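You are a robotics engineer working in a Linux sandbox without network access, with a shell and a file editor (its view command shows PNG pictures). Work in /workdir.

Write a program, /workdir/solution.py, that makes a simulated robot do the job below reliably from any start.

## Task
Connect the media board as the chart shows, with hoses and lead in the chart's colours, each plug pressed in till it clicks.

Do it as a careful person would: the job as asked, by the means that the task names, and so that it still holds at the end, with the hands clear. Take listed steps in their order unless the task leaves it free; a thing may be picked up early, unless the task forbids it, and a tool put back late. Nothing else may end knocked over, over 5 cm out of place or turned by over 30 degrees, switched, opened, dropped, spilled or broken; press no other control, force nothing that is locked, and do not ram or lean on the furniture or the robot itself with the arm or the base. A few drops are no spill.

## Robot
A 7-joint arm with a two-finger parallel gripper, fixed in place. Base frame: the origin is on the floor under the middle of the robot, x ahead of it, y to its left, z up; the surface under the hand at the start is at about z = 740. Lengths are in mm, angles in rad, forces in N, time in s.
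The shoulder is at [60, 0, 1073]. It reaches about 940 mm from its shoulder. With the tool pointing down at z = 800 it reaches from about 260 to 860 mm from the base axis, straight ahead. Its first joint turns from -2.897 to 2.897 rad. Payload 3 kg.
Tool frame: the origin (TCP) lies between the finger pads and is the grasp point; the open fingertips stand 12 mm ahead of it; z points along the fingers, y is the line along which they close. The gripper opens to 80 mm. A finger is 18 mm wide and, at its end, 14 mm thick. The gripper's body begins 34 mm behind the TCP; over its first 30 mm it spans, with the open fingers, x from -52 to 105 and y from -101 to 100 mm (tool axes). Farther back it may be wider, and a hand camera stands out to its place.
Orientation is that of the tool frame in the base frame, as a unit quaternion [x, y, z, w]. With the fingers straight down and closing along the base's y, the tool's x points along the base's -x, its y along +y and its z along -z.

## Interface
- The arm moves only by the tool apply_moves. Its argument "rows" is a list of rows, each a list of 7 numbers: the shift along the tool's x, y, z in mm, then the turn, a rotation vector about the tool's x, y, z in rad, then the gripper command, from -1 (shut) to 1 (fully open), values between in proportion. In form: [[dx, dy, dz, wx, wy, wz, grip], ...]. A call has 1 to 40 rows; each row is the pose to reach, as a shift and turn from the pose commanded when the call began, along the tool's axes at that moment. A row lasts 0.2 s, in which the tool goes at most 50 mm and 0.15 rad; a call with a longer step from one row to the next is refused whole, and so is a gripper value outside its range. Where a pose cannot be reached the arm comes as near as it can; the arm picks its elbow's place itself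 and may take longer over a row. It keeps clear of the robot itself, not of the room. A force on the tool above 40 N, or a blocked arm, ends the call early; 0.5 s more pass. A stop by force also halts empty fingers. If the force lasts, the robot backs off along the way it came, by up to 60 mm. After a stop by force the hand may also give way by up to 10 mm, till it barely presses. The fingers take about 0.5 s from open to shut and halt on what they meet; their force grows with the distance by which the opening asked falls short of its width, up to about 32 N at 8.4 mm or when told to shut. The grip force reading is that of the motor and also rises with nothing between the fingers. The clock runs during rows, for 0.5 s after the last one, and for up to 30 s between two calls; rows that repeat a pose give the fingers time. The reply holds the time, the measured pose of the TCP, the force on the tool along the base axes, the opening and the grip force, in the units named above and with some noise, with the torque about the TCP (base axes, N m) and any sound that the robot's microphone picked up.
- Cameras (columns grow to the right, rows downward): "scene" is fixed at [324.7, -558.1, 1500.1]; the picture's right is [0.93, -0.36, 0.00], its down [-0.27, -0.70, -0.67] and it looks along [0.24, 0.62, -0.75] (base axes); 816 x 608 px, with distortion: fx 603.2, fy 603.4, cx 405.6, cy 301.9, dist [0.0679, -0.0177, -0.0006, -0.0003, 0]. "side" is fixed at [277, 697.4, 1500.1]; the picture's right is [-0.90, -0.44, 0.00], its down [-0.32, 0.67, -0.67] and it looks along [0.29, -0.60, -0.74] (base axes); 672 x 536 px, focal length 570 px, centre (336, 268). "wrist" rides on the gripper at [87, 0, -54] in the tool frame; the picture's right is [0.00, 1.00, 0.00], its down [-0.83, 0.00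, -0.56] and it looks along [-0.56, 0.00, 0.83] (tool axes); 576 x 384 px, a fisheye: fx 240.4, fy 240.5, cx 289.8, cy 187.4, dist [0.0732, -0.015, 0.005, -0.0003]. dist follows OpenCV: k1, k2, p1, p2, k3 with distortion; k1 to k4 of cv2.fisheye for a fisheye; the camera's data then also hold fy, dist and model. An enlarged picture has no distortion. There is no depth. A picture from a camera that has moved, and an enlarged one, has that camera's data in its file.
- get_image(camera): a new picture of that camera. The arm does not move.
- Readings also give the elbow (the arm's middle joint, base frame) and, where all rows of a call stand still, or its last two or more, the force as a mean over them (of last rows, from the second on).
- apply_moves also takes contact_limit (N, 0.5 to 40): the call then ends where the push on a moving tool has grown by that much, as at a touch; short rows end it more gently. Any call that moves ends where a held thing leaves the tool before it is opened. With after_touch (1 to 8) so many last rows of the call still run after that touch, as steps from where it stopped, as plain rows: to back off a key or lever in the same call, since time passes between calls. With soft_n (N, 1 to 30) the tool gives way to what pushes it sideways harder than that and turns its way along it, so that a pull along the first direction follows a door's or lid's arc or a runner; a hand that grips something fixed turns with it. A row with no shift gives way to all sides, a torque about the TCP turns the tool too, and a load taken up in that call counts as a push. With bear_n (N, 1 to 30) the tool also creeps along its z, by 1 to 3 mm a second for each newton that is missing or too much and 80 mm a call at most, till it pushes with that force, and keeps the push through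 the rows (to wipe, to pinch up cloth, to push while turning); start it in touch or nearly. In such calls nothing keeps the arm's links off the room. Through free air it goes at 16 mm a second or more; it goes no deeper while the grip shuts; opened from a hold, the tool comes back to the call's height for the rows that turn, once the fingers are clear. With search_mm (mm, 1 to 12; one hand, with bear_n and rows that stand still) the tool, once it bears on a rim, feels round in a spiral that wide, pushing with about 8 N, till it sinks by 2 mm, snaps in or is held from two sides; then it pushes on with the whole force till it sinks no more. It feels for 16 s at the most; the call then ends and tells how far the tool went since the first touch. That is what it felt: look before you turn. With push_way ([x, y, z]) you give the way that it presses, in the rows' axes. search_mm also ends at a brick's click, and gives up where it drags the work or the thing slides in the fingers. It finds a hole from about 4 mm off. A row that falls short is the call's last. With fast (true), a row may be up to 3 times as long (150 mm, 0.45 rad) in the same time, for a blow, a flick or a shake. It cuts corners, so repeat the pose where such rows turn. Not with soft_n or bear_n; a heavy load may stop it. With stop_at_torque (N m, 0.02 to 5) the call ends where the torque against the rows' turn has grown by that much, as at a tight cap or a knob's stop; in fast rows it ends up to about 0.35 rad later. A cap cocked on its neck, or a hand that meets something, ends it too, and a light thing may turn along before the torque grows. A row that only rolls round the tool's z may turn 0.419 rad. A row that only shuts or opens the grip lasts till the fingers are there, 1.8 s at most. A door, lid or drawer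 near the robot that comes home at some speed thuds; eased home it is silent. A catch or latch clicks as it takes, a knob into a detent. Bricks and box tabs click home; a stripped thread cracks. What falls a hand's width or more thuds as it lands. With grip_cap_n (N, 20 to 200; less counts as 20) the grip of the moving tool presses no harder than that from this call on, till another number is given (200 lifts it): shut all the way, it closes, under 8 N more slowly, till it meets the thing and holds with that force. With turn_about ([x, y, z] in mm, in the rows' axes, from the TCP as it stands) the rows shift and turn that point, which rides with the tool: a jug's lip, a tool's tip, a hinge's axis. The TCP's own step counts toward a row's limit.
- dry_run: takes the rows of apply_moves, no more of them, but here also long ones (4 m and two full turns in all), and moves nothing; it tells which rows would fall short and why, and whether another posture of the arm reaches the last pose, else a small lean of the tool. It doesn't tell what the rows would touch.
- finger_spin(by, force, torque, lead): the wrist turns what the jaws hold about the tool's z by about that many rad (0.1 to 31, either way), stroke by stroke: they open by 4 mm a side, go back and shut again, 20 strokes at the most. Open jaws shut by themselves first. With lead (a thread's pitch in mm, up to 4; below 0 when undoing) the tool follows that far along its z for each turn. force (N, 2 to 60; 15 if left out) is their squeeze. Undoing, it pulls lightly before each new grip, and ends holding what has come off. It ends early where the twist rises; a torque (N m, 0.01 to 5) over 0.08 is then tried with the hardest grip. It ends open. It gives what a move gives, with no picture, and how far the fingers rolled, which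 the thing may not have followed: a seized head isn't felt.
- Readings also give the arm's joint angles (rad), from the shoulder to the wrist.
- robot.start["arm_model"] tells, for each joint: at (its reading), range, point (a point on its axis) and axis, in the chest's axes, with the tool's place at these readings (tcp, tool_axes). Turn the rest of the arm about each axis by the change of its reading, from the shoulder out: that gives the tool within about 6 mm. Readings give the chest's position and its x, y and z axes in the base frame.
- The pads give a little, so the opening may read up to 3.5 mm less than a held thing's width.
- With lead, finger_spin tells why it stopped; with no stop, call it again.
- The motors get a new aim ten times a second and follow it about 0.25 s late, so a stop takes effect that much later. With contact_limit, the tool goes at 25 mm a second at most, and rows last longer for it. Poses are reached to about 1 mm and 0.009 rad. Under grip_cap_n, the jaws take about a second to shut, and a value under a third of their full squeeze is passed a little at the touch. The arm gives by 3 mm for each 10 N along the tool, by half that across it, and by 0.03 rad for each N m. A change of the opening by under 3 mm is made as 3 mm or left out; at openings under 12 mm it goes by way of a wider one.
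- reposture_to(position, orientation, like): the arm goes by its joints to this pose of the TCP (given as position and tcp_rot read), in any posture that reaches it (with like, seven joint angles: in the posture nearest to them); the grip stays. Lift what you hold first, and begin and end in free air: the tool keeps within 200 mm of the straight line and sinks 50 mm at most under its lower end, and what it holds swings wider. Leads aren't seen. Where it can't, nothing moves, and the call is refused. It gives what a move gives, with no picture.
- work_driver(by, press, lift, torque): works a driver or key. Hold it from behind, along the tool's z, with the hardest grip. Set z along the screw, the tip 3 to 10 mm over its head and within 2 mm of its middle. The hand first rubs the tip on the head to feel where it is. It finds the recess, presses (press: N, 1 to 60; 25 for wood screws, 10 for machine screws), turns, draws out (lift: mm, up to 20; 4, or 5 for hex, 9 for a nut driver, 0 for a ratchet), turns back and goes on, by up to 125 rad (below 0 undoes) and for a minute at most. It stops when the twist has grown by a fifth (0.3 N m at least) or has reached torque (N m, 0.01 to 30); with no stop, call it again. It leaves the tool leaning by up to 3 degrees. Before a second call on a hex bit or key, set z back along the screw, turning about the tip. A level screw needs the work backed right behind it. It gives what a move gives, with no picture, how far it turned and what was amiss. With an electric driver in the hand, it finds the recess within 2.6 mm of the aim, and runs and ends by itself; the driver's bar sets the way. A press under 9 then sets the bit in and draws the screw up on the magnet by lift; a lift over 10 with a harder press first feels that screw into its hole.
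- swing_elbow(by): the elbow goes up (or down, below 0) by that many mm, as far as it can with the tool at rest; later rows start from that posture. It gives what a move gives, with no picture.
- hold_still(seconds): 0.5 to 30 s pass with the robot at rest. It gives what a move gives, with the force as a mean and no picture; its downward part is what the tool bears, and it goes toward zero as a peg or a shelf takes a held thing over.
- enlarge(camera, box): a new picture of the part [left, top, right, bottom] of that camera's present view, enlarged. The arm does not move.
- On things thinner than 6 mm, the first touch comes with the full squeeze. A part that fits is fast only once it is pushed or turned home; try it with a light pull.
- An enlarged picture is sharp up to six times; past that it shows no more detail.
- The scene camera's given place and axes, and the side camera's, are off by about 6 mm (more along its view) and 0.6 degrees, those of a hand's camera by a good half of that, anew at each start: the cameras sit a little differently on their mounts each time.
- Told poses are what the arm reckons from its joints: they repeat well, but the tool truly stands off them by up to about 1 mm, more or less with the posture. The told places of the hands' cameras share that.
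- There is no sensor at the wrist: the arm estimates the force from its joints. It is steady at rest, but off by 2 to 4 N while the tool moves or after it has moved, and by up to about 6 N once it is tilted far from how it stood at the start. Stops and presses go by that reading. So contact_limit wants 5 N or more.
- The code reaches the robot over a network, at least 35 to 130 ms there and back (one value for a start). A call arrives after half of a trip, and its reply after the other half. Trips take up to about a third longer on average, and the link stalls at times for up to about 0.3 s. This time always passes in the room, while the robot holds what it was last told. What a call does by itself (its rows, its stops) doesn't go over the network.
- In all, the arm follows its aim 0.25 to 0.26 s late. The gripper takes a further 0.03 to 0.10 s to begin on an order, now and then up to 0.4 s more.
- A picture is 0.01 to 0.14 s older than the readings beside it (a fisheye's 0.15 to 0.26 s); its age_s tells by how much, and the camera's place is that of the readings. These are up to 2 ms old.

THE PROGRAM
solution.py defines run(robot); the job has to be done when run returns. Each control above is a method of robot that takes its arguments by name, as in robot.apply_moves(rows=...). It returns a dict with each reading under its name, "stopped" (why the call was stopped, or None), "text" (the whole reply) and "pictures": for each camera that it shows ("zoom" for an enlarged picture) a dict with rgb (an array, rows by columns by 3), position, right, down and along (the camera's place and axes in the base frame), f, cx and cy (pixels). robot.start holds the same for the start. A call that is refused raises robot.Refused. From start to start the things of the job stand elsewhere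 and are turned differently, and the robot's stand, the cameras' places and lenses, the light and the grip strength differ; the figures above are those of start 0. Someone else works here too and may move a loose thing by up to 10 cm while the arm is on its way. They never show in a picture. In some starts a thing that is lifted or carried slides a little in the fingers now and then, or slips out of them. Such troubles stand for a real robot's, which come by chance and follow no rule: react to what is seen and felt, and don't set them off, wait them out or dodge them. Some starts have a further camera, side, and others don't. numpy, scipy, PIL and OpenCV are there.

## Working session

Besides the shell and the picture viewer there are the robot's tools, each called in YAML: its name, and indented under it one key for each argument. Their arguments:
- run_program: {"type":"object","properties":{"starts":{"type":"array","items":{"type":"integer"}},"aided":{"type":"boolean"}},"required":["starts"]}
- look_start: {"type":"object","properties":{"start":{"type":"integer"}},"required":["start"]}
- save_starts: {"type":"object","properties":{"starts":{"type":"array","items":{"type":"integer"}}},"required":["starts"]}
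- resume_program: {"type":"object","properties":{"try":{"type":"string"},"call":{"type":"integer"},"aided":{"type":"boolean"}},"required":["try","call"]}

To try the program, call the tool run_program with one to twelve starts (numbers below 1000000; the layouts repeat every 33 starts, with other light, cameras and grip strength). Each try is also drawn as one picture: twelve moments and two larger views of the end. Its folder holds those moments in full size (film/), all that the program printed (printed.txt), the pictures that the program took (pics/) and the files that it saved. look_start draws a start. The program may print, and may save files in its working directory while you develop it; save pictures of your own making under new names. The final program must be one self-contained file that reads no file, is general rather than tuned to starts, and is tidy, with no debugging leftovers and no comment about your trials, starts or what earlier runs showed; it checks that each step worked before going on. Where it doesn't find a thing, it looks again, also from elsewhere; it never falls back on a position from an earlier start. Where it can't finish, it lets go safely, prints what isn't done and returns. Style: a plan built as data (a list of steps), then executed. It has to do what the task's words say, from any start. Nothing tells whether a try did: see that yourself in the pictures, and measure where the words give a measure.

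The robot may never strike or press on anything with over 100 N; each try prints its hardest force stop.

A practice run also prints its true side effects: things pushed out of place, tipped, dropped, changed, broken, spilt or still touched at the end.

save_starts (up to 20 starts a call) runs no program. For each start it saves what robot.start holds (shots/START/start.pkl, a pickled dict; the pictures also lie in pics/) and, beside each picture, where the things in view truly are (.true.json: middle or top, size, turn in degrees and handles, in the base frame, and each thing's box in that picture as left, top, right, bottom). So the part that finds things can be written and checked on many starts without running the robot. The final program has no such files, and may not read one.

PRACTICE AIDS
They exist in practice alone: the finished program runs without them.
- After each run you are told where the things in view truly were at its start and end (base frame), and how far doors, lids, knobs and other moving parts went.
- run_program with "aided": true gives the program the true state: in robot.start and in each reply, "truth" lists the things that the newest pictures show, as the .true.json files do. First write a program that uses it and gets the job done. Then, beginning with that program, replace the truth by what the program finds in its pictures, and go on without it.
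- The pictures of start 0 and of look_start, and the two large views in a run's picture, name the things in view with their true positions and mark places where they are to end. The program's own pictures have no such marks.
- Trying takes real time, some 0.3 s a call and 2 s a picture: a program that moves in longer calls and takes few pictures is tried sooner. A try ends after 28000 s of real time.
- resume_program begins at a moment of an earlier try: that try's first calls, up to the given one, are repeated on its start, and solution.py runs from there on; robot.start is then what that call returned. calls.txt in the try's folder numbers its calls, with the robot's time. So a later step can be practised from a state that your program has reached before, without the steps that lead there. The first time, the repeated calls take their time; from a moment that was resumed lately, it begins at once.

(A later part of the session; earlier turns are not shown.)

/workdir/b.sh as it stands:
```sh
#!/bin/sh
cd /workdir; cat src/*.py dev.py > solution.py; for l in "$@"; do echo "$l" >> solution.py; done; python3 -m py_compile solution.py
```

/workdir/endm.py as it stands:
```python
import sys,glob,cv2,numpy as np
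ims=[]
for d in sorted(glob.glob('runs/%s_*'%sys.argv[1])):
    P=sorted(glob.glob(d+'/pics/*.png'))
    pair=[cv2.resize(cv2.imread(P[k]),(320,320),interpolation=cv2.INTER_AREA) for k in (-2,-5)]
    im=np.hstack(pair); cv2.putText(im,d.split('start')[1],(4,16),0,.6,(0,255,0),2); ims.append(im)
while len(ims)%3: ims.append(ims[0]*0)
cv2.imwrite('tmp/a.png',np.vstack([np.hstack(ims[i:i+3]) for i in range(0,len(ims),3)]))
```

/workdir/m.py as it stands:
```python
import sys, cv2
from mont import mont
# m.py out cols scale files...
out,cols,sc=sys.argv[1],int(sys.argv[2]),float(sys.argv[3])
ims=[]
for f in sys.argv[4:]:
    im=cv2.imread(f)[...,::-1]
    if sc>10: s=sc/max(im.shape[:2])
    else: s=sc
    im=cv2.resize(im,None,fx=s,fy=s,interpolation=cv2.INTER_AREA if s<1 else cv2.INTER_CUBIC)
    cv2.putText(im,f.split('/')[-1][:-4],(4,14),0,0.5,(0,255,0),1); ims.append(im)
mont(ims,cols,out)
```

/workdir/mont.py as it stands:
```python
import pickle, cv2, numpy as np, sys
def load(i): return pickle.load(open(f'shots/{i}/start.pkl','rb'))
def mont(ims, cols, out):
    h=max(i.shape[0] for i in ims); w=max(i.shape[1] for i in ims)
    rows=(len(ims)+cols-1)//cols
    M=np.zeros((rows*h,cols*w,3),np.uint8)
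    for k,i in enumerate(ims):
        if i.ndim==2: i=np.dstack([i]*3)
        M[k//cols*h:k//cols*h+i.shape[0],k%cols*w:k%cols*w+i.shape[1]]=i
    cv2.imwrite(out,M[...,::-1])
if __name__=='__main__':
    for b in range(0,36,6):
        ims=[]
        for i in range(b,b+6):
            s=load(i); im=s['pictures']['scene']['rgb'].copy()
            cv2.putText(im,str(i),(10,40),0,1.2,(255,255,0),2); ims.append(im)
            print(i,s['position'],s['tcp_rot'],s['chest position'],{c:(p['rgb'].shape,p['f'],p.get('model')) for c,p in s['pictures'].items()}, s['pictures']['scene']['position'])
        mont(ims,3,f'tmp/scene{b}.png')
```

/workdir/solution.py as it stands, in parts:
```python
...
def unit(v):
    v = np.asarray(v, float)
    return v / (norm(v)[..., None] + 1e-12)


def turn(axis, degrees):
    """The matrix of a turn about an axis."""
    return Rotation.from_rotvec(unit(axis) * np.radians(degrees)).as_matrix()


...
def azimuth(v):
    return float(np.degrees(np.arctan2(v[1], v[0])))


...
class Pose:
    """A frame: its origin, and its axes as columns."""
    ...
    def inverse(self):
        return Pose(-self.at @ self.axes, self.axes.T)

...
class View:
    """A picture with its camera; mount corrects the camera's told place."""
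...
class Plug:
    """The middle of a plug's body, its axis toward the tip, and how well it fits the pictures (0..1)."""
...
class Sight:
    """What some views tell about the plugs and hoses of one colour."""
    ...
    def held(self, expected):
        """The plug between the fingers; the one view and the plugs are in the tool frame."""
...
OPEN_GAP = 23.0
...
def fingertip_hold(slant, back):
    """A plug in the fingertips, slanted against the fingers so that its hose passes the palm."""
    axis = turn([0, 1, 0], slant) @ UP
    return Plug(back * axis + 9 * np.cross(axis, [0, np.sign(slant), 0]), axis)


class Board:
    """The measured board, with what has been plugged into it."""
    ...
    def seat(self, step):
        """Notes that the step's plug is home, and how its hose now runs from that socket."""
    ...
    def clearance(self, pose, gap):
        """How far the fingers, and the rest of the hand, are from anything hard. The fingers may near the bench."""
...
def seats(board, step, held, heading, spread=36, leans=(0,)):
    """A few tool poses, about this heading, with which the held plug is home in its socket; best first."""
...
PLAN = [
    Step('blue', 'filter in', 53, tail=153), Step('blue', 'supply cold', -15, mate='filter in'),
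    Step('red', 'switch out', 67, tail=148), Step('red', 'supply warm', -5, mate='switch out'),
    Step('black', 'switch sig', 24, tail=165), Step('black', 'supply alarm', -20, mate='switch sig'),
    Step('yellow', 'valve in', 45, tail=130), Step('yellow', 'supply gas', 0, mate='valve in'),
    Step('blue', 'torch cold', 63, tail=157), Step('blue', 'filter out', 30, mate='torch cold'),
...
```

View /workdir/tmp/a.png

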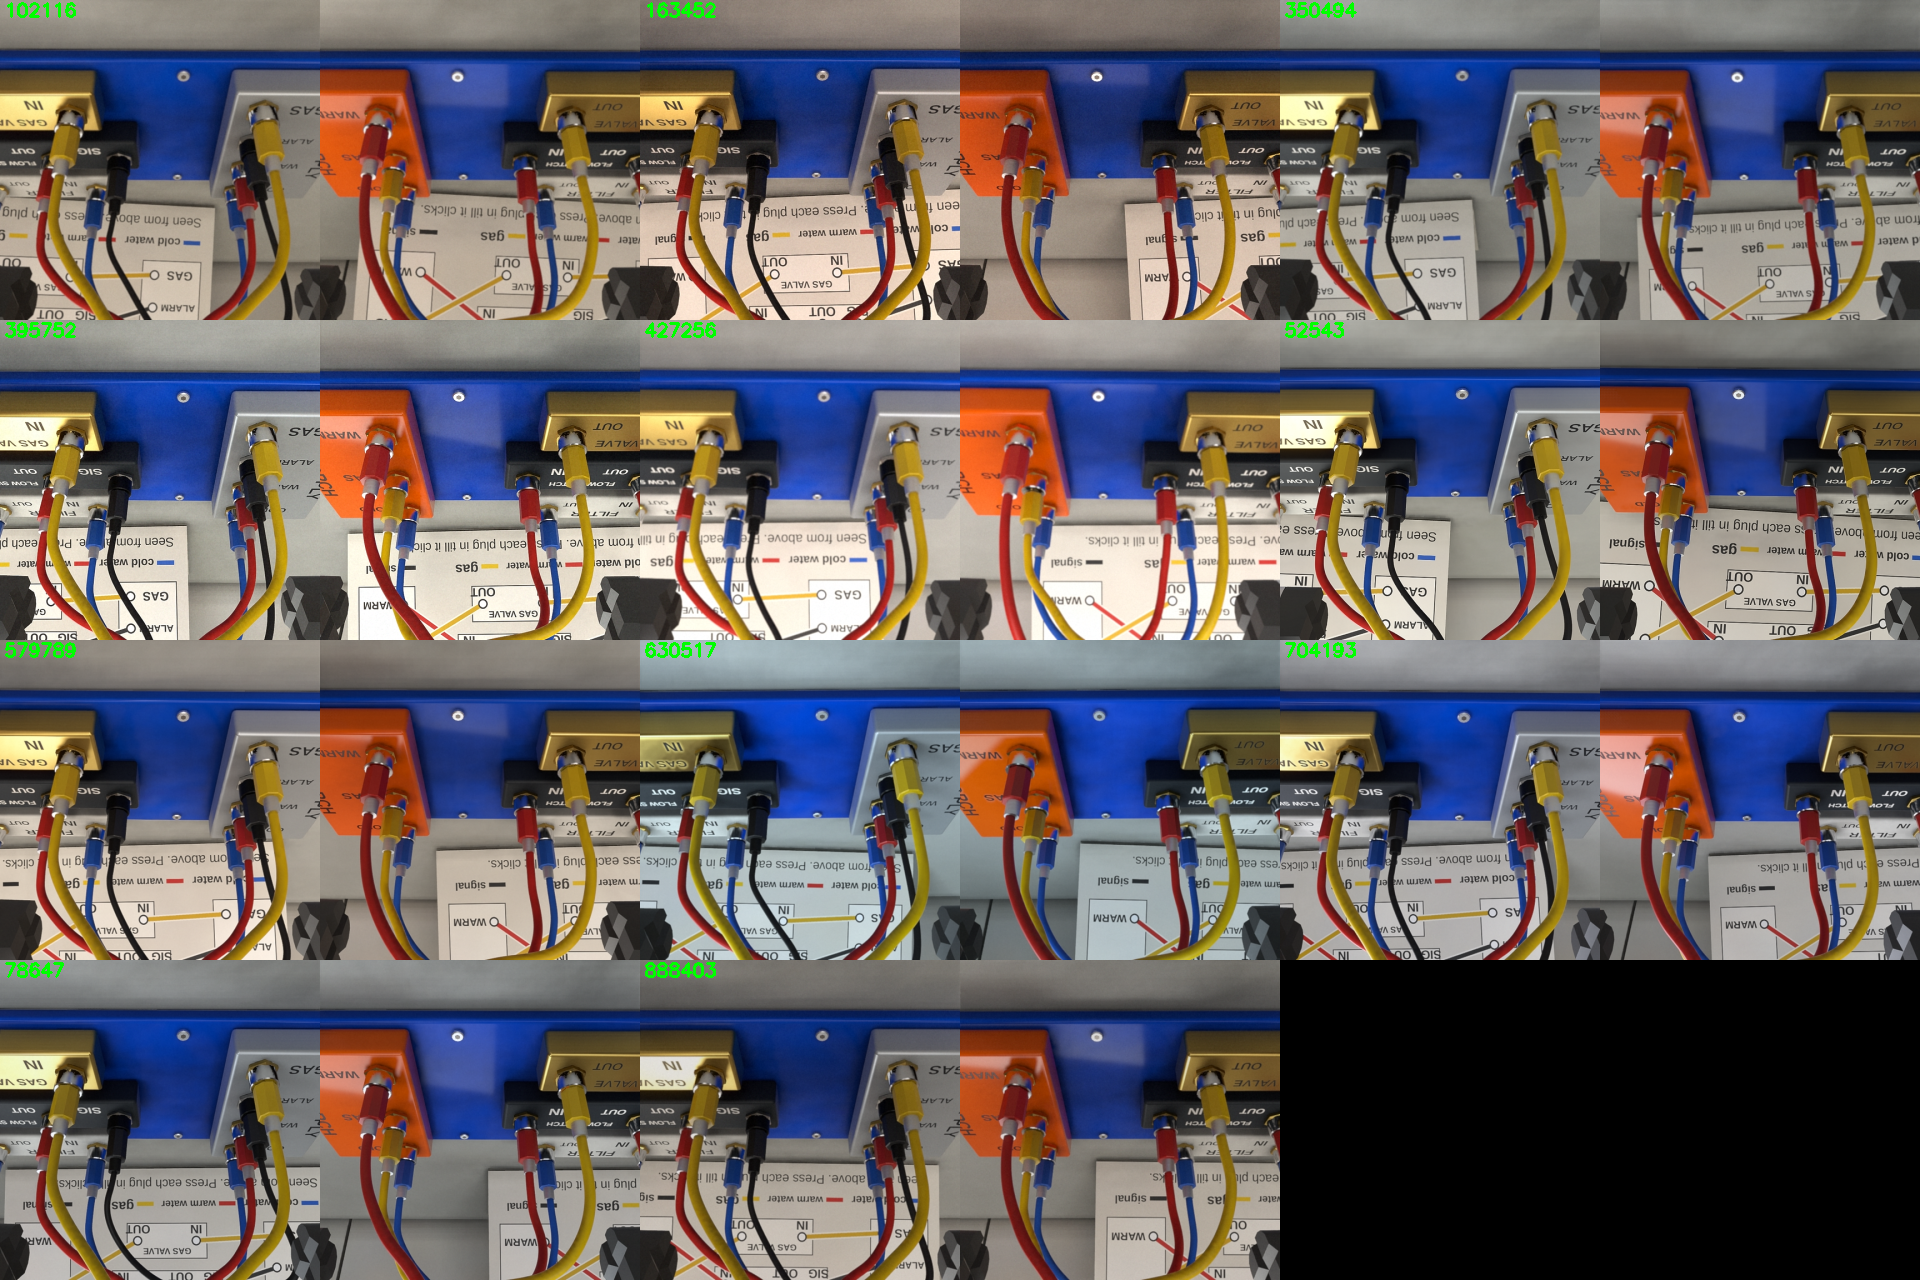

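```bash
cd /workdir && ls runs/045_start163452/pics/*.png | sed -n 8,22p | xargs -n1 basename | tr '\n' ' '; python3 m.py tmp/a.png 5 380 $(ls runs/045_start163452/pics/*.png | sed -n 11,20p); sed -n 20,48p runs/045_start163452/calls.txt | tr '\n' ';'
```

```text
016_zoom.png 020_zoom.png 023_zoom.png 026_zoom.png 028_zoom.png 032_zoom.png 042_zoom.png 055_zoom.png 057_zoom.png 061_zoom.png 071_zoom.png 083_zoom.png 085_zoom.png 088_zoom.png 095_zoom.png 20 21.9 s enlarge;21 26.1 s apply_moves;22 26.2 s enlarge;23 28.1 s apply_moves;24 28.2 s enlarge;25 28.9 s dry_run;26 33.6 s apply_moves;27 33.7 s enlarge;28 34.8 s apply_moves;29 36.2 s apply_moves;30 37.3 s apply_moves;31 38.2 s apply_moves;32 45.0 s apply_moves;33 53.6 s apply_moves;34 55.5 s apply_moves;35 55.6 s enlarge;36 64.7 s apply_moves;37 69.9 s apply_moves;38 72.8 s apply_moves;39 74.2 s apply_moves;40 75.4 s apply_moves;41 76.6 s apply_moves;42 77.7 s apply_moves;43 82.8 s apply_moves;44 82.8 s enlarge;45 84.8 s apply_moves;46 84.8 s enlarge;47 85.6 s dry_run;48 91.0 s apply_moves;
```

View /workdir/tmp/a.png

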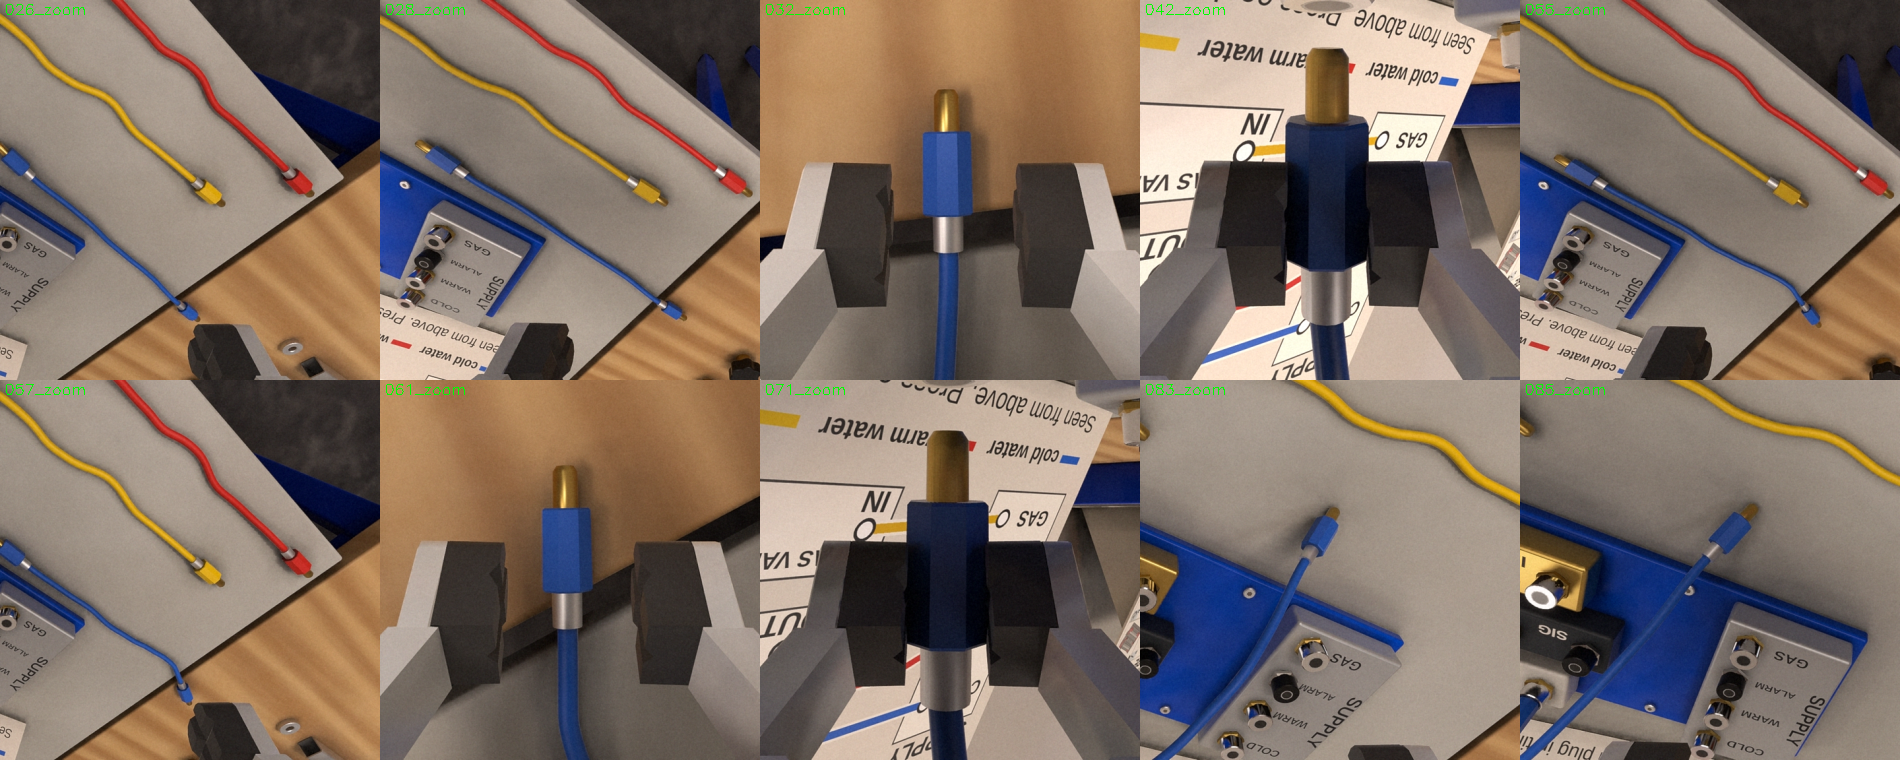

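```bash
cd /workdir && cp solution.py final_v7.py && ./b.sh MAXTR=2 UPTO=1 ROUNDS=1 "Job.inspect=lambda s:None"
```

```text
(no output)
```

resume_program:
  try: "045_start163452"
  call: 0
  aided: true

```text
refused: call: 1 to 376 in that try
```

```bash
cd /workdir && cut -c1-200 runs/046_start163452/log.txt
```

```text
cut: runs/046_start163452/log.txt: No such file or directory
```

run_program:
  starts: [163452]
  aided: true

```text
start 163452: the program ran to its end; ended at 68 s after 45 calls; force stops 0; side effects: none; picture: runs/046_start163452/film.png
truly, at the start (base frame, mm): blue hose middle [420.0, -28.0, 744.0]; blue hose plug middle [420.0, 122.0, 747.0], turned 179.0 degrees; blue hose plug middle [420.0, -177.0, 747.0], turned 178.0 degrees; blue hose middle [600.0, 432.0, 745.0]; blue hose plug middle [618.0, 580.0, 747.0], turned 175.0 degrees; blue hose plug middle [582.0, 283.0, 747.0], turned -9.0 degrees; red hose middle [429.0, 365.0, 744.0]; red hose plug middle [428.0, 514.0, 747.0], turned -177.0 degrees; red hose plug middle [430.0, 215.0, 747.0], turned -178.0 degrees; red hose middle [502.0, -76.0, 750.0]; red hose plug middle [493.0, 73.0, 747.0], turned 3.0 degrees; red hose plug middle [501.0, -225.0, 748.0], turned 180.0 degrees; yellow hose middle [492.0, 305.0, 744.0]; yellow hose plug middle [490.0, 455.0, 747.0], turned -179.0 degrees; yellow hose plug middle [494.0, 156.0, 747.0], turned -179.0 degrees; yellow hose middle [516.0, -15.0, 744.0]
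truly, at the end (base frame, mm): blue hose middle [420.0, -28.0, 744.0]; blue hose plug middle [420.0, 122.0, 747.0], turned 179.0 degrees; blue hose plug middle [420.0, -177.0, 747.0], turned 178.0 degrees; blue hose middle [682.0, 246.0, 840.0]; blue hose plug middle [748.0, 188.0, 803.0], turned 10.0 degrees; blue hose plug middle [589.0, 308.0, 759.0], turned -98.0 degrees; red hose middle [429.0, 365.0, 744.0]; red hose plug middle [428.0, 514.0, 747.0], turned -177.0 degrees; red hose plug middle [430.0, 215.0, 747.0], turned -178.0 degrees; red hose middle [502.0, -76.0, 750.0]; red hose plug middle [493.0, 73.0, 747.0], turned 3.0 degrees; red hose plug middle [501.0, -225.0, 748.0], turned 180.0 degrees; yellow hose middle [492.0, 305.0, 744.0]; yellow hose plug middle [490.0, 455.0, 747.0], turned -179.0 degrees; yellow hose plug middle [494.0, 156.0, 747.0], turned -179.0 degrees; yellow hose middle [516.0, -15.0, 744.0]
All plugs have clicked and are home.
```

```bash
cd /workdir && tail -4 solution.py; d=$(ls -d runs/04*_start163452 | tail -1); echo $d; cut -c1-200 $d/log.txt; cp $d/crops.png tmp/a.png
```

```text
MAXTR=2
UPTO=1
ROUNDS=1
Job.inspect=lambda s:None
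runs/046_start163452
 22.1 board [695.1 139.1 740.1] [-0.6 -3.   0.8]
 28.4  plugs blue [7, 8] 0.69 [-77.8 439.    7.4] 83 -1 | 0.66 [-113.9  144.3    7.6] -99 1
      leeway 0.61
 34.0  plugs blue [7, 8, 9] 0.71 [-77.2 439.1   6.6] 84 0
 34.0 near 0.7 12 -96 40
 37.9  down err [ 0.  -0.3  0.1] [1.5 3.1 2.8] [] [0.6 1.1 0.3 1.3 1.2 0.4 1.2]
 56.0  held v10 fit 0.67 tip along 0.1 n -1.0 y -0.0 pitch -2.5 gap 14.0 [-0.2  0.8  0.5  1.8  1.   0.2 -1.7]
      leeway 0.71
 56.0 seat 53 [0. 0.] [6.1 2.4] inf [0. 0.]
 59.8  feel 0 0 [ 0.3  0.1 -3.4] [-0.  -0.1  0.2] [-0.8  0.1  5.7] 14.0 []
 61.5  press 18 0 0 [ -0.1   0.2 -12.9] [-0.  -0.3  0. ] [-3.1 -0.1 13.3] 14.0 ['heard: snap']
 65.5 DONE filter in wall 78 call 43
```

View /workdir/tmp/a.png

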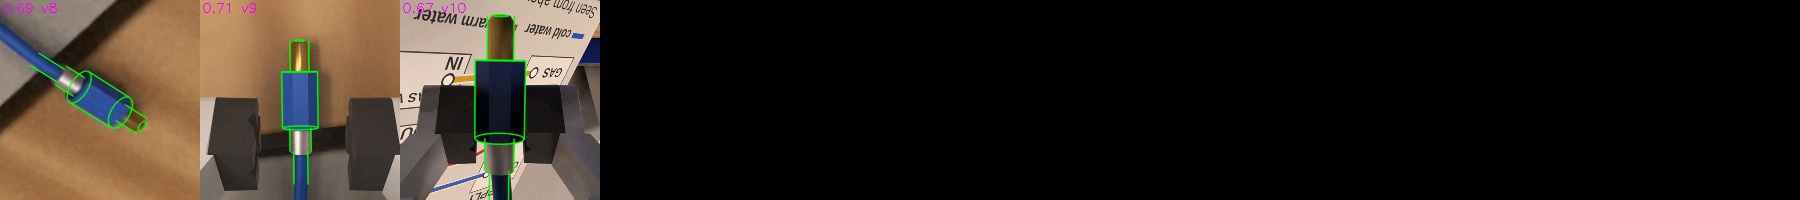

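```bash
cd /workdir && cp final_v7.py solution.py && cat > t39.py <<'E'
import json,pickle
from final_v7 import *
np.set_printoptions(suppress=True,precision=1,linewidth=200)
at,R,(ma,mR)=pickle.load(open('runs/046_start163452/board.pkl','rb')); st=pickle.load(open('runs/046_start163452/start.pkl','rb'))
B=Board(Pose(at,R)); eye=Pose(np.array(st['position'],float),Rotation.from_quat(st['tcp_rot']).as_matrix()).inverse()@View(st['pictures']['wrist']).told
for n in ('042','071'):
    d=json.load(open(f'runs/045_start163452/pics/{n}_zoom.json')); d=d.get('camera',d) if isinstance(d.get('camera'),dict) else d
    d['rgb']=cv2.imread(f'runs/045_start163452/pics/{n}_zoom.png')[...,::-1]
    v=View(d); v.pose=eye@Pose(ma,mR); h=fingertip_hold(40,8); s=Sight([v],'blue').held(h); nn=np.cross(h.axis,[0,1,0]); e=s.tip-h.tip
    print(n,'fit %.2f along %.1f n %.1f pitch %.1f'%(s.fit,e@h.axis,e@nn,np.degrees(s.axis@nn)),'slant',np.degrees(np.arctan2(s.axis[0],s.axis[2])), len(seats(B,PLAN[0],Plug(s.at*[1,.7,1],unit(s.axis*[1,0,1])),53,90,(0,2,4))))
for stp in PLAN:
    row=[]
    for sl in (10,20,30,37,43,48,53,58,65,75):
        h=fingertip_hold(37,7); T=turn([0,1,0],sl-37); h=Plug(h.at-7*h.axis+7*T@h.axis,T@h.axis)
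        S=seats(B,stp,h,stp.heading,90,(0,2,4))
        row.append('%d:%s'%(sl,'%d(%.0f,%.0f)'%(azimuth(S[0].axes[:,1])-90,*B.clearance(S[0],OPEN_GAP)) if S else '--'))
    print(stp.socket.ljust(13),' '.join(row)); B.seat(stp)
E
python3 t39.py
```

```text
042 fit 0.62 along -0.1 n -5.8 pitch -11.0 slant 51.020855698042574 2
071 fit 0.66 along -0.2 n -2.5 pitch -5.1 slant 45.144164244927836 5
filter in     10:52(12,9) 20:52(10,13) 30:52(8,17) 37:52(6,8) 43:52(5,4) 48:-21(4,8) 53:-21(3,7) 58:-19(3,2) 65:-- 75:--
supply cold   10:-15(12,22) 20:-15(10,22) 30:-15(8,14) 37:-15(6,7) 43:-15(5,4) 48:20(4,7) 53:20(3,6) 58:-65(3,1) 65:-- 75:--
switch out    10:66(12,22) 20:66(10,22) 30:66(8,22) 37:66(7,16) 43:66(5,8) 48:68(4,6) 53:68(3,4) 58:22(3,6) 65:20(4,3) 75:--
supply warm   10:-5(12,22) 20:-5(10,22) 30:-5(8,22) 37:-5(6,22) 43:-5(5,22) 48:-5(5,19) 53:-5(4,12) 58:-5(3,4) 65:-71(3,3) 75:--
switch sig    10:23(6,20) 20:23(4,16) 30:23(4,12) 37:23(4,10) 43:23(4,9) 48:23(4,8) 53:23(3,8) 58:21(3,6) 65:21(4,3) 75:--
supply alarm  10:-20(12,22) 20:-20(10,22) 30:-20(8,22) 37:-20(7,22) 43:-20(5,22) 48:-20(4,22) 53:-20(3,19) 58:-20(3,10) 65:-20(4,3) 75:--
valve in      10:44(12,22) 20:44(10,22) 30:44(8,22) 37:44(6,22) 43:44(6,22) 48:44(5,22) 53:44(5,19) 58:44(4,10) 65:44(2,3) 75:--
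supply gas    10:0(12,22) 20:0(10,22) 30:0(8,22) 37:0(6,22) 43:0(6,22) 48:0(5,22) 53:0(5,19) 58:0(4,10) 65:0(2,3) 75:--
torch cold    10:56(12,6) 20:60(10,6) 30:62(8,7) 37:62(6,8) 43:62(5,9) 48:62(4,8) 53:62(3,6) 58:64(3,1) 65:-- 75:--
filter out    10:41(12,20) 20:37(10,22) 30:33(8,21) 37:29(6,15) 43:29(5,10) 48:29(4,7) 53:29(3,6) 58:29(3,2) 65:-- 75:--
switch in     10:42(12,21) 20:42(10,15) 30:38(8,15) 37:42(6,9) 43:38(5,9) 48:38(5,9) 53:38(4,7) 58:22(3,5) 65:22(4,2) 75:--
torch gas     10:57(12,22) 20:57(10,22) 30:57(8,22) 37:57(6,20) 43:57(5,14) 48:57(4,10) 53:57(4,7) 58:69(3,6) 65:67(4,1) 75:--
torch warm    10:39(12,22) 20:39(10,22) 30:39(8,22) 37:39(6,22) 43:39(5,22) 48:39(5,22) 53:39(4,19) 58:39(3,10) 65:39(2,3) 75:--
valve out     10:14(12,22) 20:10(10,22) 30:14(8,21) 37:14(6,20) 43:14(5,19) 48:14(4,19) 53:14(3,18) 58:14(3,10) 65:14(3,3) 75:--
```

```bash
cd /workdir && md5sum solution.py final_v7.py
```

```text
e67f51aa36804e17252d84b629fc9e66  solution.py
e67f51aa36804e17252d84b629fc9e66  final_v7.py
```

run_program:
  starts: [63050,984049,549044,232509,40879,93284,469254,452525,75898,260600]

```text
start 63050: the program ran to its end; ended at 618 s after 421 calls; force stops 0; side effects: none; picture: runs/047_start63050/film.png
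truly, at the start (base frame, mm): blue hose middle [644.0, -190.0, 744.0]; blue hose plug middle [655.0, -41.0, 747.0], turned 175.0 degrees; blue hose plug middle [634.0, -339.0, 747.0], turned 174.0 degrees; blue hose middle [680.0, 317.0, 744.0]; blue hose plug middle [702.0, 464.0, 747.0], turned 171.0 degrees; blue hose plug middle [658.0, 169.0, 747.0], turned 170.0 degrees; red hose middle [536.0, 362.0, 744.0]; red hose plug middle [545.0, 511.0, 747.0], turned 179.0 degrees; red hose plug middle [527.0, 213.0, 747.0], turned 178.0 degrees; red hose middle [635.0, -55.0, 744.0]; red hose plug middle [645.0, 95.0, 747.0], turned 178.0 degrees; red hose plug middle [624.0, -204.0, 747.0], turned 177.0 degrees; yellow hose middle [601.0, 325.0, 744.0]; yellow hose plug middle [596.0, 474.0, 747.0], turned -178.0 degrees; yellow hose plug middle [605.0, 175.0, 747.0], turned -178.0 degrees; yellow hose middle [574.0, -69.0, 744.0]
truly, at the end (base frame, mm): blue hose middle [848.0, 257.0, 879.0]; blue hose plug middle [848.0, 319.0, 803.0], turned 29.0 degrees; blue hose plug middle [848.0, 188.0, 803.0], turned -126.0 degrees; blue hose middle [849.0, 31.0, 879.0]; blue hose plug middle [848.0, 92.0, 803.0], turned 76.0 degrees; blue hose plug middle [848.0, -38.0, 803.0], turned -118.0 degrees; red hose middle [801.0, 244.0, 874.0]; red hose plug middle [807.0, 318.0, 803.0], turned 42.0 degrees; red hose plug middle [795.0, 162.0, 803.0], turned -113.0 degrees; red hose middle [761.0, 24.0, 878.0]; red hose plug middle [742.0, -38.0, 803.0], turned 117.0 degrees; red hose plug middle [795.0, 68.0, 803.0], turned -137.0 degrees; yellow hose middle [740.0, 255.0, 879.0]; yellow hose plug middle [742.0, 188.0, 803.0], turned 45.0 degrees; yellow hose plug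 middle [737.0, 318.0, 803.0], turned -133.0 degrees; yellow hose middle [768.0, 28.0, 877.0]
filter in: its plug had to be moved clear first.
filter in: the hand met something beside the plug.
All plugs have clicked and are home.

start 984049: the program ran to its end; ended at 594 s after 392 calls; force stops 0; side effects: none; picture: runs/047_start984049/film.png
truly, at the start (base frame, mm): blue hose middle [506.0, -111.0, 744.0]; blue hose plug middle [509.0, 38.0, 747.0], turned 178.0 degrees; blue hose plug middle [502.0, -261.0, 747.0], turned 177.0 degrees; blue hose middle [652.0, 279.0, 744.0]; blue hose plug middle [668.0, 428.0, 747.0], turned 173.0 degrees; blue hose plug middle [635.0, 131.0, 747.0], turned 172.0 degrees; red hose middle [489.0, 295.0, 744.0]; red hose plug middle [478.0, 444.0, 747.0], turned -174.0 degrees; red hose plug middle [499.0, 146.0, 747.0], turned -175.0 degrees; red hose middle [612.0, -176.0, 744.0]; red hose plug middle [601.0, -27.0, 747.0], turned -174.0 degrees; red hose plug middle [623.0, -325.0, 747.0], turned -175.0 degrees; yellow hose middle [566.0, 206.0, 744.0]; yellow hose plug middle [555.0, 355.0, 747.0], turned -175.0 degrees; yellow hose plug middle [577.0, 57.0, 747.0], turned -176.0 degrees; yellow hose middle [571.0, -169.0, 744.0]
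truly, at the end (base frame, mm): blue hose middle [800.0, -19.0, 879.0]; blue hose plug middle [798.0, 42.0, 803.0], turned 102.0 degrees; blue hose plug middle [798.0, -88.0, 803.0], turned -118.0 degrees; blue hose middle [801.0, 207.0, 879.0]; blue hose plug middle [798.0, 138.0, 803.0], turned 53.0 degrees; blue hose plug middle [798.0, 268.0, 803.0], turned -161.0 degrees; red hose middle [752.0, 192.0, 875.0]; red hose plug middle [745.0, 112.0, 803.0], turned 68.0 degrees; red hose plug middle [757.0, 268.0, 803.0], turned -140.0 degrees; red hose middle [711.0, -26.0, 878.0]; red hose plug middle [692.0, -88.0, 803.0], turned 110.0 degrees; red hose plug middle [745.0, 18.0, 803.0], turned -141.0 degrees; yellow hose middle [691.0, 205.0, 879.0]; yellow hose plug middle [692.0, 138.0, 803.0], turned 44.0 degrees; yellow hose plug middle [687.0, 268.0, 803.0], turned -132.0 degrees; yellow hose middle [718.0, -23.0, 877.0]
filter in: its plug had to be moved clear first.
All plugs have clicked and are home.

start 549044: the program ran to its end; ended at 641 s after 448 calls; force stops 0; side effects: none; picture: runs/047_start549044/film.png
truly, at the start (base frame, mm): blue hose middle [557.0, -110.0, 744.0]; blue hose plug middle [565.0, 39.0, 747.0], turned 173.0 degrees; blue hose plug middle [541.0, -258.0, 747.0], turned 166.0 degrees; blue hose middle [645.0, 385.0, 744.0]; blue hose plug middle [651.0, 534.0, 747.0], turned 177.0 degrees; blue hose plug middle [639.0, 236.0, 747.0], turned 176.0 degrees; red hose middle [486.0, 379.0, 744.0]; red hose plug middle [481.0, 528.0, 747.0], turned -176.0 degrees; red hose plug middle [490.0, 230.0, 747.0], turned -177.0 degrees; red hose middle [582.0, 2.0, 744.0]; red hose plug middle [575.0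, 151.0, 747.0], turned -175.0 degrees; red hose plug middle [589.0, -147.0, 747.0], turned -176.0 degrees; yellow hose middle [541.0, 395.0, 744.0]; yellow hose plug middle [540.0, 545.0, 747.0], turned -179.0 degrees; yellow hose plug middle [542.0, 246.0, 747.0], turned -180.0 degrees; yellow hose middle [531.0, -25.0, 744.0]
truly, at the end (base frame, mm): blue hose middle [800.0, 81.0, 879.0]; blue hose plug middle [798.0, 142.0, 803.0], turned 75.0 degrees; blue hose plug middle [798.0, 12.0, 803.0], turned -117.0 degrees; blue hose middle [800.0, 307.0, 880.0]; blue hose plug middle [798.0, 368.0, 803.0], turned 25.0 degrees; blue hose plug middle [798.0, 238.0, 803.0], turned -125.0 degrees; red hose middle [752.0, 292.0, 875.0]; red hose plug middle [745.0, 212.0, 803.0], turned 68.0 degrees; red hose plug middle [757.0, 368.0, 803.0], turned -140.0 degrees; red hose middle [711.0, 74.0, 879.0]; red hose plug middle [692.0, 13.0, 803.0], turned 129.0 degrees; red hose plug middle [745.0, 118.0, 803.0], turned -139.0 degrees; yellow hose middle [693.0, 305.0, 879.0]; yellow hose plug middle [692.0, 238.0, 803.0], turned 46.0 degrees; yellow hose plug middle [688.0, 368.0, 803.0], turned -135.0 degrees; yellow hose middle [719.0, 77.0, 877.0]
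filter in: its plug had to be moved clear first.
switch sig: its plug had to be moved clear first.
switch sig: the arm could not reach.
All plugs have clicked and are home.

start 232509: the program ran to its end; ended at 1298 s after 1025 calls; force stops 2, the hardest at 40 N; side effects: none; picture: runs/047_start232509/film.png
truly, at the start (base frame, mm): blue hose middle [499.0, -9.0, 744.0]; blue hose plug middle [497.0, 140.0, 747.0], turned 180.0 degrees; blue hose plug middle [500.0, -159.0, 747.0], turned 179.0 degrees; blue hose middle [624.0, 363.0, 744.0]; blue hose plug middle [644.0, 511.0, 747.0], turned 172.0 degrees; blue hose plug middle [605.0, 215.0, 747.0], turned 171.0 degrees; red hose middle [483.0, 365.0, 744.0]; red hose plug middle [480.0, 515.0, 747.0], turned -177.0 degrees; red hose plug middle [485.0, 216.0, 747.0], turned -178.0 degrees; red hose middle [593.0, -4.0, 744.0]; red hose plug middle [594.0, 146.0, 747.0], turned -178.0 degrees; red hose plug middle [592.0, -153.0, 747.0], turned -179.0 degrees; yellow hose middle [544.0, 364.0, 744.0]; yellow hose plug middle [548.0, 513.0, 747.0], turned 179.0 degrees; yellow hose plug middle [540.0, 214.0, 747.0], turned 178.0 degrees; yellow hose middle [543.0, -31.0, 744.0]
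truly, at the end (base frame, mm): blue hose middle [798.0, 80.0, 879.0]; blue hose plug middle [798.0, 142.0, 803.0], turned 76.0 degrees; blue hose plug middle [798.0, 12.0, 803.0], turned -117.0 degrees; blue hose middle [814.0, 332.0, 837.0]; blue hose plug middle [798.0, 238.0, 803.0], turned -23.0 degrees; blue hose plug middle [818.0, 457.0, 769.0], turned 176.0 degrees; red hose middle [769.0, 298.0, 869.0]; red hose plug middle [745.0, 212.0, 803.0], turned 60.0 degrees; red hose plug middle [757.0, 368.0, 803.0], turned -139.0 degrees; red hose middle [711.0, 72.0, 879.0]; red hose plug middle [692.0, 12.0, 803.0], turned 102.0 degrees; red hose plug middle [745.0, 118.0, 803.0], turned -135.0 degrees; yellow hose middle [692.0, 305.0, 879.0]; yellow hose plug middle [692.0, 238.0, 803.0], turned 45.0 degrees; yellow hose plug middle [687.0, 368.0, 803.0], turned -134.0 degrees; yellow hose middle [724.0, 81.0, 876.0]
supply cold: its plug lies where it cannot be reached.
supply cold: its plug lies where it cannot be reached.
supply cold: its plug lies where it cannot be reached.
supply cold: its plug lies where it cannot be reached.
supply cold: its plug lies where it cannot be reached.
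supply cold: its plug lies where it cannot be reached.
supply cold: its plug lies where it cannot be reached.
supply cold: its plug lies where it cannot be reached.
supply cold: its plug lies where it cannot be reached.
supply cold: its plug lies where it cannot be reached.
supply cold: its plug was not found.
supply cold: its plug was not found.
supply cold: its plug was not found.
supply cold: its plug was not found.
supply cold: its plug was not found.
filter in: the fingers did not get the plug.
supply cold: its plug was not found.
supply cold: its plug was not found.
supply cold: its plug was not found.
supply cold: its plug was not found.
supply cold: its plug was not found.
supply cold: its plug was not found.
supply cold: its plug was not found.
supply cold: its plug was not found.
supply cold: its plug was not found.
supply cold: its plug was not found.
filter in: the fingers did not get the plug.
supply cold: its plug was not found.
supply cold: its plug was not found.
supply cold: its plug was not found.
supply cold: its plug was not found.
supply cold: its plug was not found.
Not connected: supply cold.

start 40879: the program ran to its end; ended at 692 s after 466 calls; force stops 0; side effects: none; picture: runs/047_start40879/film.png
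truly, at the start (base frame, mm): blue hose middle [442.0, -178.0, 744.0]; blue hose plug middle [433.0, -29.0, 747.0], turned -177.0 degrees; blue hose plug middle [451.0, -327.0, 747.0], turned -178.0 degrees; blue hose middle [572.0, 262.0, 744.0]; blue hose plug middle [565.0, 411.0, 747.0], turned -178.0 degrees; blue hose plug middle [578.0, 113.0, 747.0], turned -179.0 degrees; red hose middle [434.0, 310.0, 744.0]; red hose plug middle [421.0, 459.0, 747.0], turned -173.0 degrees; red hose plug middle [448.0, 161.0, 747.0], turned -174.0 degrees; red hose middle [549.0, -53.0, 744.0]; red hose plug middle [540.0, 96.0, 747.0], turned 179.0 degrees; red hose plug middle [564.0, -202.0, 747.0], turned -176.0 degrees; yellow hose middle [481.0, 308.0, 744.0]; yellow hose plug middle [476.0, 457.0, 747.0], turned -178.0 degrees; yellow hose plug middle [485.0, 158.0, 747.0], turned -178.0 degrees; yellow hose middle [515.0, -174.0, 744.0]
truly, at the end (base frame, mm): blue hose middle [749.0, -19.0, 879.0]; blue hose plug middle [748.0, 42.0, 803.0], turned 75.0 degrees; blue hose plug middle [748.0, -88.0, 803.0], turned -118.0 degrees; blue hose middle [748.0, 207.0, 879.0]; blue hose plug middle [748.0, 138.0, 803.0], turned 48.0 degrees; blue hose plug middle [748.0, 268.0, 803.0], turned -149.0 degrees; red hose middle [700.0, 192.0, 875.0]; red hose plug middle [695.0, 112.0, 803.0], turned 68.0 degrees; red hose plug middle [707.0, 268.0, 803.0], turned -138.0 degrees; red hose middle [662.0, -28.0, 879.0]; red hose plug middle [642.0, -88.0, 803.0], turned 97.0 degrees; red hose plug middle [695.0, 18.0, 803.0], turned -131.0 degrees; yellow hose middle [641.0, 205.0, 879.0]; yellow hose plug middle [642.0, 138.0, 803.0], turned 45.0 degrees; yellow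 hose plug middle [637.0, 268.0, 803.0], turned -131.0 degrees; yellow hose middle [670.0, -22.0, 877.0]
supply alarm: its plug had to be moved clear first.
supply alarm: the hand met something beside the plug.
supply alarm: its plug had to be moved clear first.
All plugs have clicked and are home.

start 93284: the program ran to its end; ended at 525 s after 362 calls; force stops 1, the hardest at 40 N; side effects: none; picture: runs/047_start93284/film.png
truly, at the start (base frame, mm): blue hose middle [495.0, -108.0, 744.0]; blue hose plug middle [497.0, 42.0, 747.0], turned 178.0 degrees; blue hose plug middle [492.0, -257.0, 747.0], turned 177.0 degrees; blue hose middle [590.0, 283.0, 744.0]; blue hose plug middle [602.0, 432.0, 747.0], turned 174.0 degrees; blue hose plug middle [578.0, 134.0, 747.0], turned 174.0 degrees; red hose middle [485.0, 274.0, 744.0]; red hose plug middle [488.0, 423.0, 747.0], turned -179.0 degrees; red hose plug middle [481.0, 124.0, 747.0], turned 180.0 degrees; red hose middle [587.0, -109.0, 744.0]; red hose plug middle [593.0, 41.0, 747.0], turned -180.0 degrees; red hose plug middle [581.0, -258.0, 747.0], turned 179.0 degrees; yellow hose middle [548.0, 315.0, 744.0]; yellow hose plug middle [558.0, 464.0, 747.0], turned 177.0 degrees; yellow hose plug middle [538.0, 166.0, 747.0], turned 176.0 degrees; yellow hose middle [530.0, -138.0, 744.0]
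truly, at the end (base frame, mm): blue hose middle [799.0, -20.0, 879.0]; blue hose plug middle [798.0, 42.0, 803.0], turned 76.0 degrees; blue hose plug middle [798.0, -88.0, 803.0], turned -117.0 degrees; blue hose middle [799.0, 207.0, 879.0]; blue hose plug middle [798.0, 138.0, 803.0], turned 54.0 degrees; blue hose plug middle [798.0, 268.0, 803.0], turned -152.0 degrees; red hose middle [752.0, 193.0, 875.0]; red hose plug middle [745.0, 112.0, 803.0], turned 66.0 degrees; red hose plug middle [757.0, 268.0, 803.0], turned -139.0 degrees; red hose middle [710.0, -26.0, 878.0]; red hose plug middle [692.0, -88.0, 803.0], turned 118.0 degrees; red hose plug middle [745.0, 18.0, 803.0], turned -136.0 degrees; yellow hose middle [691.0, 205.0, 879.0]; yellow hose plug middle [692.0, 138.0, 803.0], turned 45.0 degrees; yellow hose plug middle [687.0, 268.0, 803.0], turned -134.0 degrees; yellow hose middle [717.0, -23.0, 877.0]
All plugs have clicked and are home.

start 469254: the program ran to its end; ended at 550 s after 379 calls; force stops 0; side effects: none; picture: runs/047_start469254/film.png
truly, at the start (base frame, mm): blue hose middle [483.0, 67.0, 744.0]; blue hose plug middle [471.0, 216.0, 747.0], turned -176.0 degrees; blue hose plug middle [495.0, -82.0, 747.0], turned -177.0 degrees; blue hose middle [610.0, 444.0, 744.0]; blue hose plug middle [606.0, 594.0, 747.0], turned -180.0 degrees; blue hose plug middle [614.0, 295.0, 747.0], turned 180.0 degrees; red hose middle [483.0, 432.0, 744.0]; red hose plug middle [496.0, 581.0, 747.0], turned 177.0 degrees; red hose plug middle [471.0, 283.0, 747.0], turned 176.0 degrees; red hose middle [572.0, 116.0, 744.0]; red hose plug middle [573.0, 265.0, 747.0], turned -178.0 degrees; red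 hose plug middle [571.0, -34.0, 747.0], turned -179.0 degrees; yellow hose middle [551.0, 456.0, 744.0]; yellow hose plug middle [571.0, 604.0, 747.0], turned 173.0 degrees; yellow hose plug middle [531.0, 308.0, 747.0], turned 172.0 degrees; yellow hose middle [598.0, 53.0, 744.0]
truly, at the end (base frame, mm): blue hose middle [799.0, 131.0, 879.0]; blue hose plug middle [798.0, 193.0, 803.0], turned 73.0 degrees; blue hose plug middle [798.0, 62.0, 803.0], turned -117.0 degrees; blue hose middle [798.0, 356.0, 879.0]; blue hose plug middle [798.0, 288.0, 803.0], turned 52.0 degrees; blue hose plug middle [798.0, 418.0, 803.0], turned -149.0 degrees; red hose middle [751.0, 343.0, 875.0]; red hose plug middle [745.0, 262.0, 803.0], turned 67.0 degrees; red hose plug middle [757.0, 418.0, 803.0], turned -139.0 degrees; red hose middle [711.0, 124.0, 879.0]; red hose plug middle [745.0, 168.0, 803.0], turned 38.0 degrees; red hose plug middle [692.0, 62.0, 803.0], turned -93.0 degrees; yellow hose middle [692.0, 355.0, 880.0]; yellow hose plug middle [692.0, 289.0, 803.0], turned 45.0 degrees; yellow hose plug middle [687.0, 418.0, 803.0], turned -133.0 degrees; yellow hose middle [720.0, 129.0, 877.0]
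All plugs have clicked and are home.

start 452525: the program ran to its end; ended at 567 s after 386 calls; force stops 0; side effects: none; picture: runs/047_start452525/film.png
truly, at the start (base frame, mm): blue hose middle [491.0, -54.0, 744.0]; blue hose plug middle [477.0, 95.0, 747.0], turned -176.0 degrees; blue hose plug middle [504.0, -203.0, 747.0], turned -177.0 degrees; blue hose middle [601.0, 367.0, 744.0]; blue hose plug middle [587.0, 515.0, 747.0], turned 176.0 degrees; blue hose plug middle [630.0, 221.0, 747.0], turned -172.0 degrees; red hose middle [484.0, 346.0, 744.0]; red hose plug middle [483.0, 495.0, 747.0], turned -178.0 degrees; red hose plug middle [484.0, 196.0, 747.0], turned -179.0 degrees; red hose middle [581.0, -107.0, 744.0]; red hose plug middle [590.0, 42.0, 747.0], turned 179.0 degrees; red hose plug middle [571.0, -256.0, 747.0], turned 178.0 degrees; yellow hose middle [560.0, 280.0, 744.0]; yellow hose plug middle [538.0, 428.0, 747.0], turned -173.0 degrees; yellow hose plug middle [577.0, 131.0, 747.0], turned -177.0 degrees; yellow hose middle [548.0, -33.0, 744.0]
truly, at the end (base frame, mm): blue hose middle [799.0, 30.0, 879.0]; blue hose plug middle [798.0, 92.0, 803.0], turned 77.0 degrees; blue hose plug middle [798.0, -38.0, 803.0], turned -117.0 degrees; blue hose middle [801.0, 257.0, 879.0]; blue hose plug middle [798.0, 188.0, 803.0], turned 53.0 degrees; blue hose plug middle [798.0, 318.0, 803.0], turned -152.0 degrees; red hose middle [752.0, 242.0, 875.0]; red hose plug middle [745.0, 162.0, 803.0], turned 67.0 degrees; red hose plug middle [757.0, 318.0, 803.0], turned -144.0 degrees; red hose middle [712.0, 22.0, 879.0]; red hose plug middle [745.0, 68.0, 803.0], turned 38.0 degrees; red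 hose plug middle [692.0, -38.0, 803.0], turned -54.0 degrees; yellow hose middle [692.0, 254.0, 879.0]; yellow hose plug middle [692.0, 188.0, 803.0], turned 45.0 degrees; yellow hose plug middle [687.0, 318.0, 803.0], turned -133.0 degrees; yellow hose middle [720.0, 30.0, 877.0]
All plugs have clicked and are home.

start 75898: the program ran to its end; ended at 522 s after 361 calls; force stops 0; side effects: none; picture: runs/047_start75898/film.png
truly, at the start (base frame, mm): blue hose middle [499.0, -153.0, 744.0]; blue hose plug middle [499.0, -3.0, 747.0], turned 179.0 degrees; blue hose plug middle [498.0, -302.0, 747.0], turned 178.0 degrees; blue hose middle [625.0, 311.0, 744.0]; blue hose plug middle [658.0, 457.0, 747.0], turned 166.0 degrees; blue hose plug middle [593.0, 165.0, 747.0], turned 166.0 degrees; red hose middle [469.0, 268.0, 744.0]; red hose plug middle [469.0, 417.0, 747.0], turned -178.0 degrees; red hose plug middle [469.0, 118.0, 747.0], turned -179.0 degrees; red hose middle [585.0, -135.0, 744.0]; red hose plug middle [584.0, 14.0, 747.0], turned -178.0 degrees; red hose plug middle [585.0, -285.0, 747.0], turned -179.0 degrees; yellow hose middle [520.0, 299.0, 744.0]; yellow hose plug middle [522.0, 448.0, 747.0], turned 180.0 degrees; yellow hose plug middle [518.0, 149.0, 747.0], turned 179.0 degrees; yellow hose middle [531.0, -71.0, 744.0]
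truly, at the end (base frame, mm): blue hose middle [800.0, -19.0, 879.0]; blue hose plug middle [798.0, -88.0, 803.0], turned 62.0 degrees; blue hose plug middle [798.0, 42.0, 803.0], turned -106.0 degrees; blue hose middle [799.0, 207.0, 879.0]; blue hose plug middle [798.0, 138.0, 803.0], turned 53.0 degrees; blue hose plug middle [798.0, 268.0, 803.0], turned -152.0 degrees; red hose middle [752.0, 192.0, 875.0]; red hose plug middle [745.0, 112.0, 803.0], turned 66.0 degrees; red hose plug middle [757.0, 268.0, 803.0], turned -140.0 degrees; red hose middle [712.0, -27.0, 879.0]; red hose plug middle [692.0, -88.0, 803.0], turned 85.0 degrees; red hose plug middle [745.0, 18.0, 803.0], turned -138.0 degrees; yellow hose middle [692.0, 204.0, 879.0]; yellow hose plug middle [692.0, 138.0, 803.0], turned 45.0 degrees; yellow hose plug middle [687.0, 268.0, 803.0], turned -133.0 degrees; yellow hose middle [720.0, -20.0, 877.0]
All plugs have clicked and are home.

start 260600: the program ran to its end; ended at 589 s after 388 calls; force stops 0; side effects: none; picture: runs/047_start260600/film.png
truly, at the start (base frame, mm): blue hose middle [441.0, -33.0, 744.0]; blue hose plug middle [441.0, 117.0, 747.0], turned 179.0 degrees; blue hose plug middle [440.0, -182.0, 747.0], turned 178.0 degrees; blue hose middle [574.0, 349.0, 744.0]; blue hose plug middle [573.0, 499.0, 747.0], turned 179.0 degrees; blue hose plug middle [574.0, 199.0, 747.0], turned 178.0 degrees; red hose middle [449.0, 366.0, 744.0]; red hose plug middle [446.0, 515.0, 747.0], turned -177.0 degrees; red hose plug middle [451.0, 216.0, 747.0], turned -178.0 degrees; red hose middle [587.0, -72.0, 744.0]; red hose plug middle [548.0, 72.0, 747.0], turned -171.0 degrees; red hose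 plug middle [636.0, -213.0, 747.0], turned -163.0 degrees; yellow hose middle [491.0, 327.0, 744.0]; yellow hose plug middle [494.0, 477.0, 747.0], turned 180.0 degrees; yellow hose plug middle [489.0, 178.0, 747.0], turned 179.0 degrees; yellow hose middle [532.0, -142.0, 744.0]
truly, at the end (base frame, mm): blue hose middle [749.0, 30.0, 879.0]; blue hose plug middle [748.0, 92.0, 803.0], turned 75.0 degrees; blue hose plug middle [748.0, -38.0, 803.0], turned -117.0 degrees; blue hose middle [750.0, 257.0, 879.0]; blue hose plug middle [748.0, 188.0, 803.0], turned 53.0 degrees; blue hose plug middle [748.0, 318.0, 803.0], turned -152.0 degrees; red hose middle [700.0, 242.0, 875.0]; red hose plug middle [695.0, 162.0, 803.0], turned 67.0 degrees; red hose plug middle [707.0, 318.0, 803.0], turned -139.0 degrees; red hose middle [665.0, 21.0, 879.0]; red hose plug middle [642.0, -38.0, 803.0], turned 95.0 degrees; red hose plug middle [696.0, 68.0, 803.0], turned -136.0 degrees; yellow hose middle [641.0, 255.0, 879.0]; yellow hose plug middle [642.0, 188.0, 803.0], turned 46.0 degrees; yellow hose plug middle [637.0, 318.0, 803.0], turned -133.0 degrees; yellow hose middle [673.0, 33.0, 876.0]
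switch sig: the plug slipped out of the fingers.
All plugs have clicked and are home.
```

```bash
cd /workdir && python3 endm.py 047
```

```text
(no output)
```

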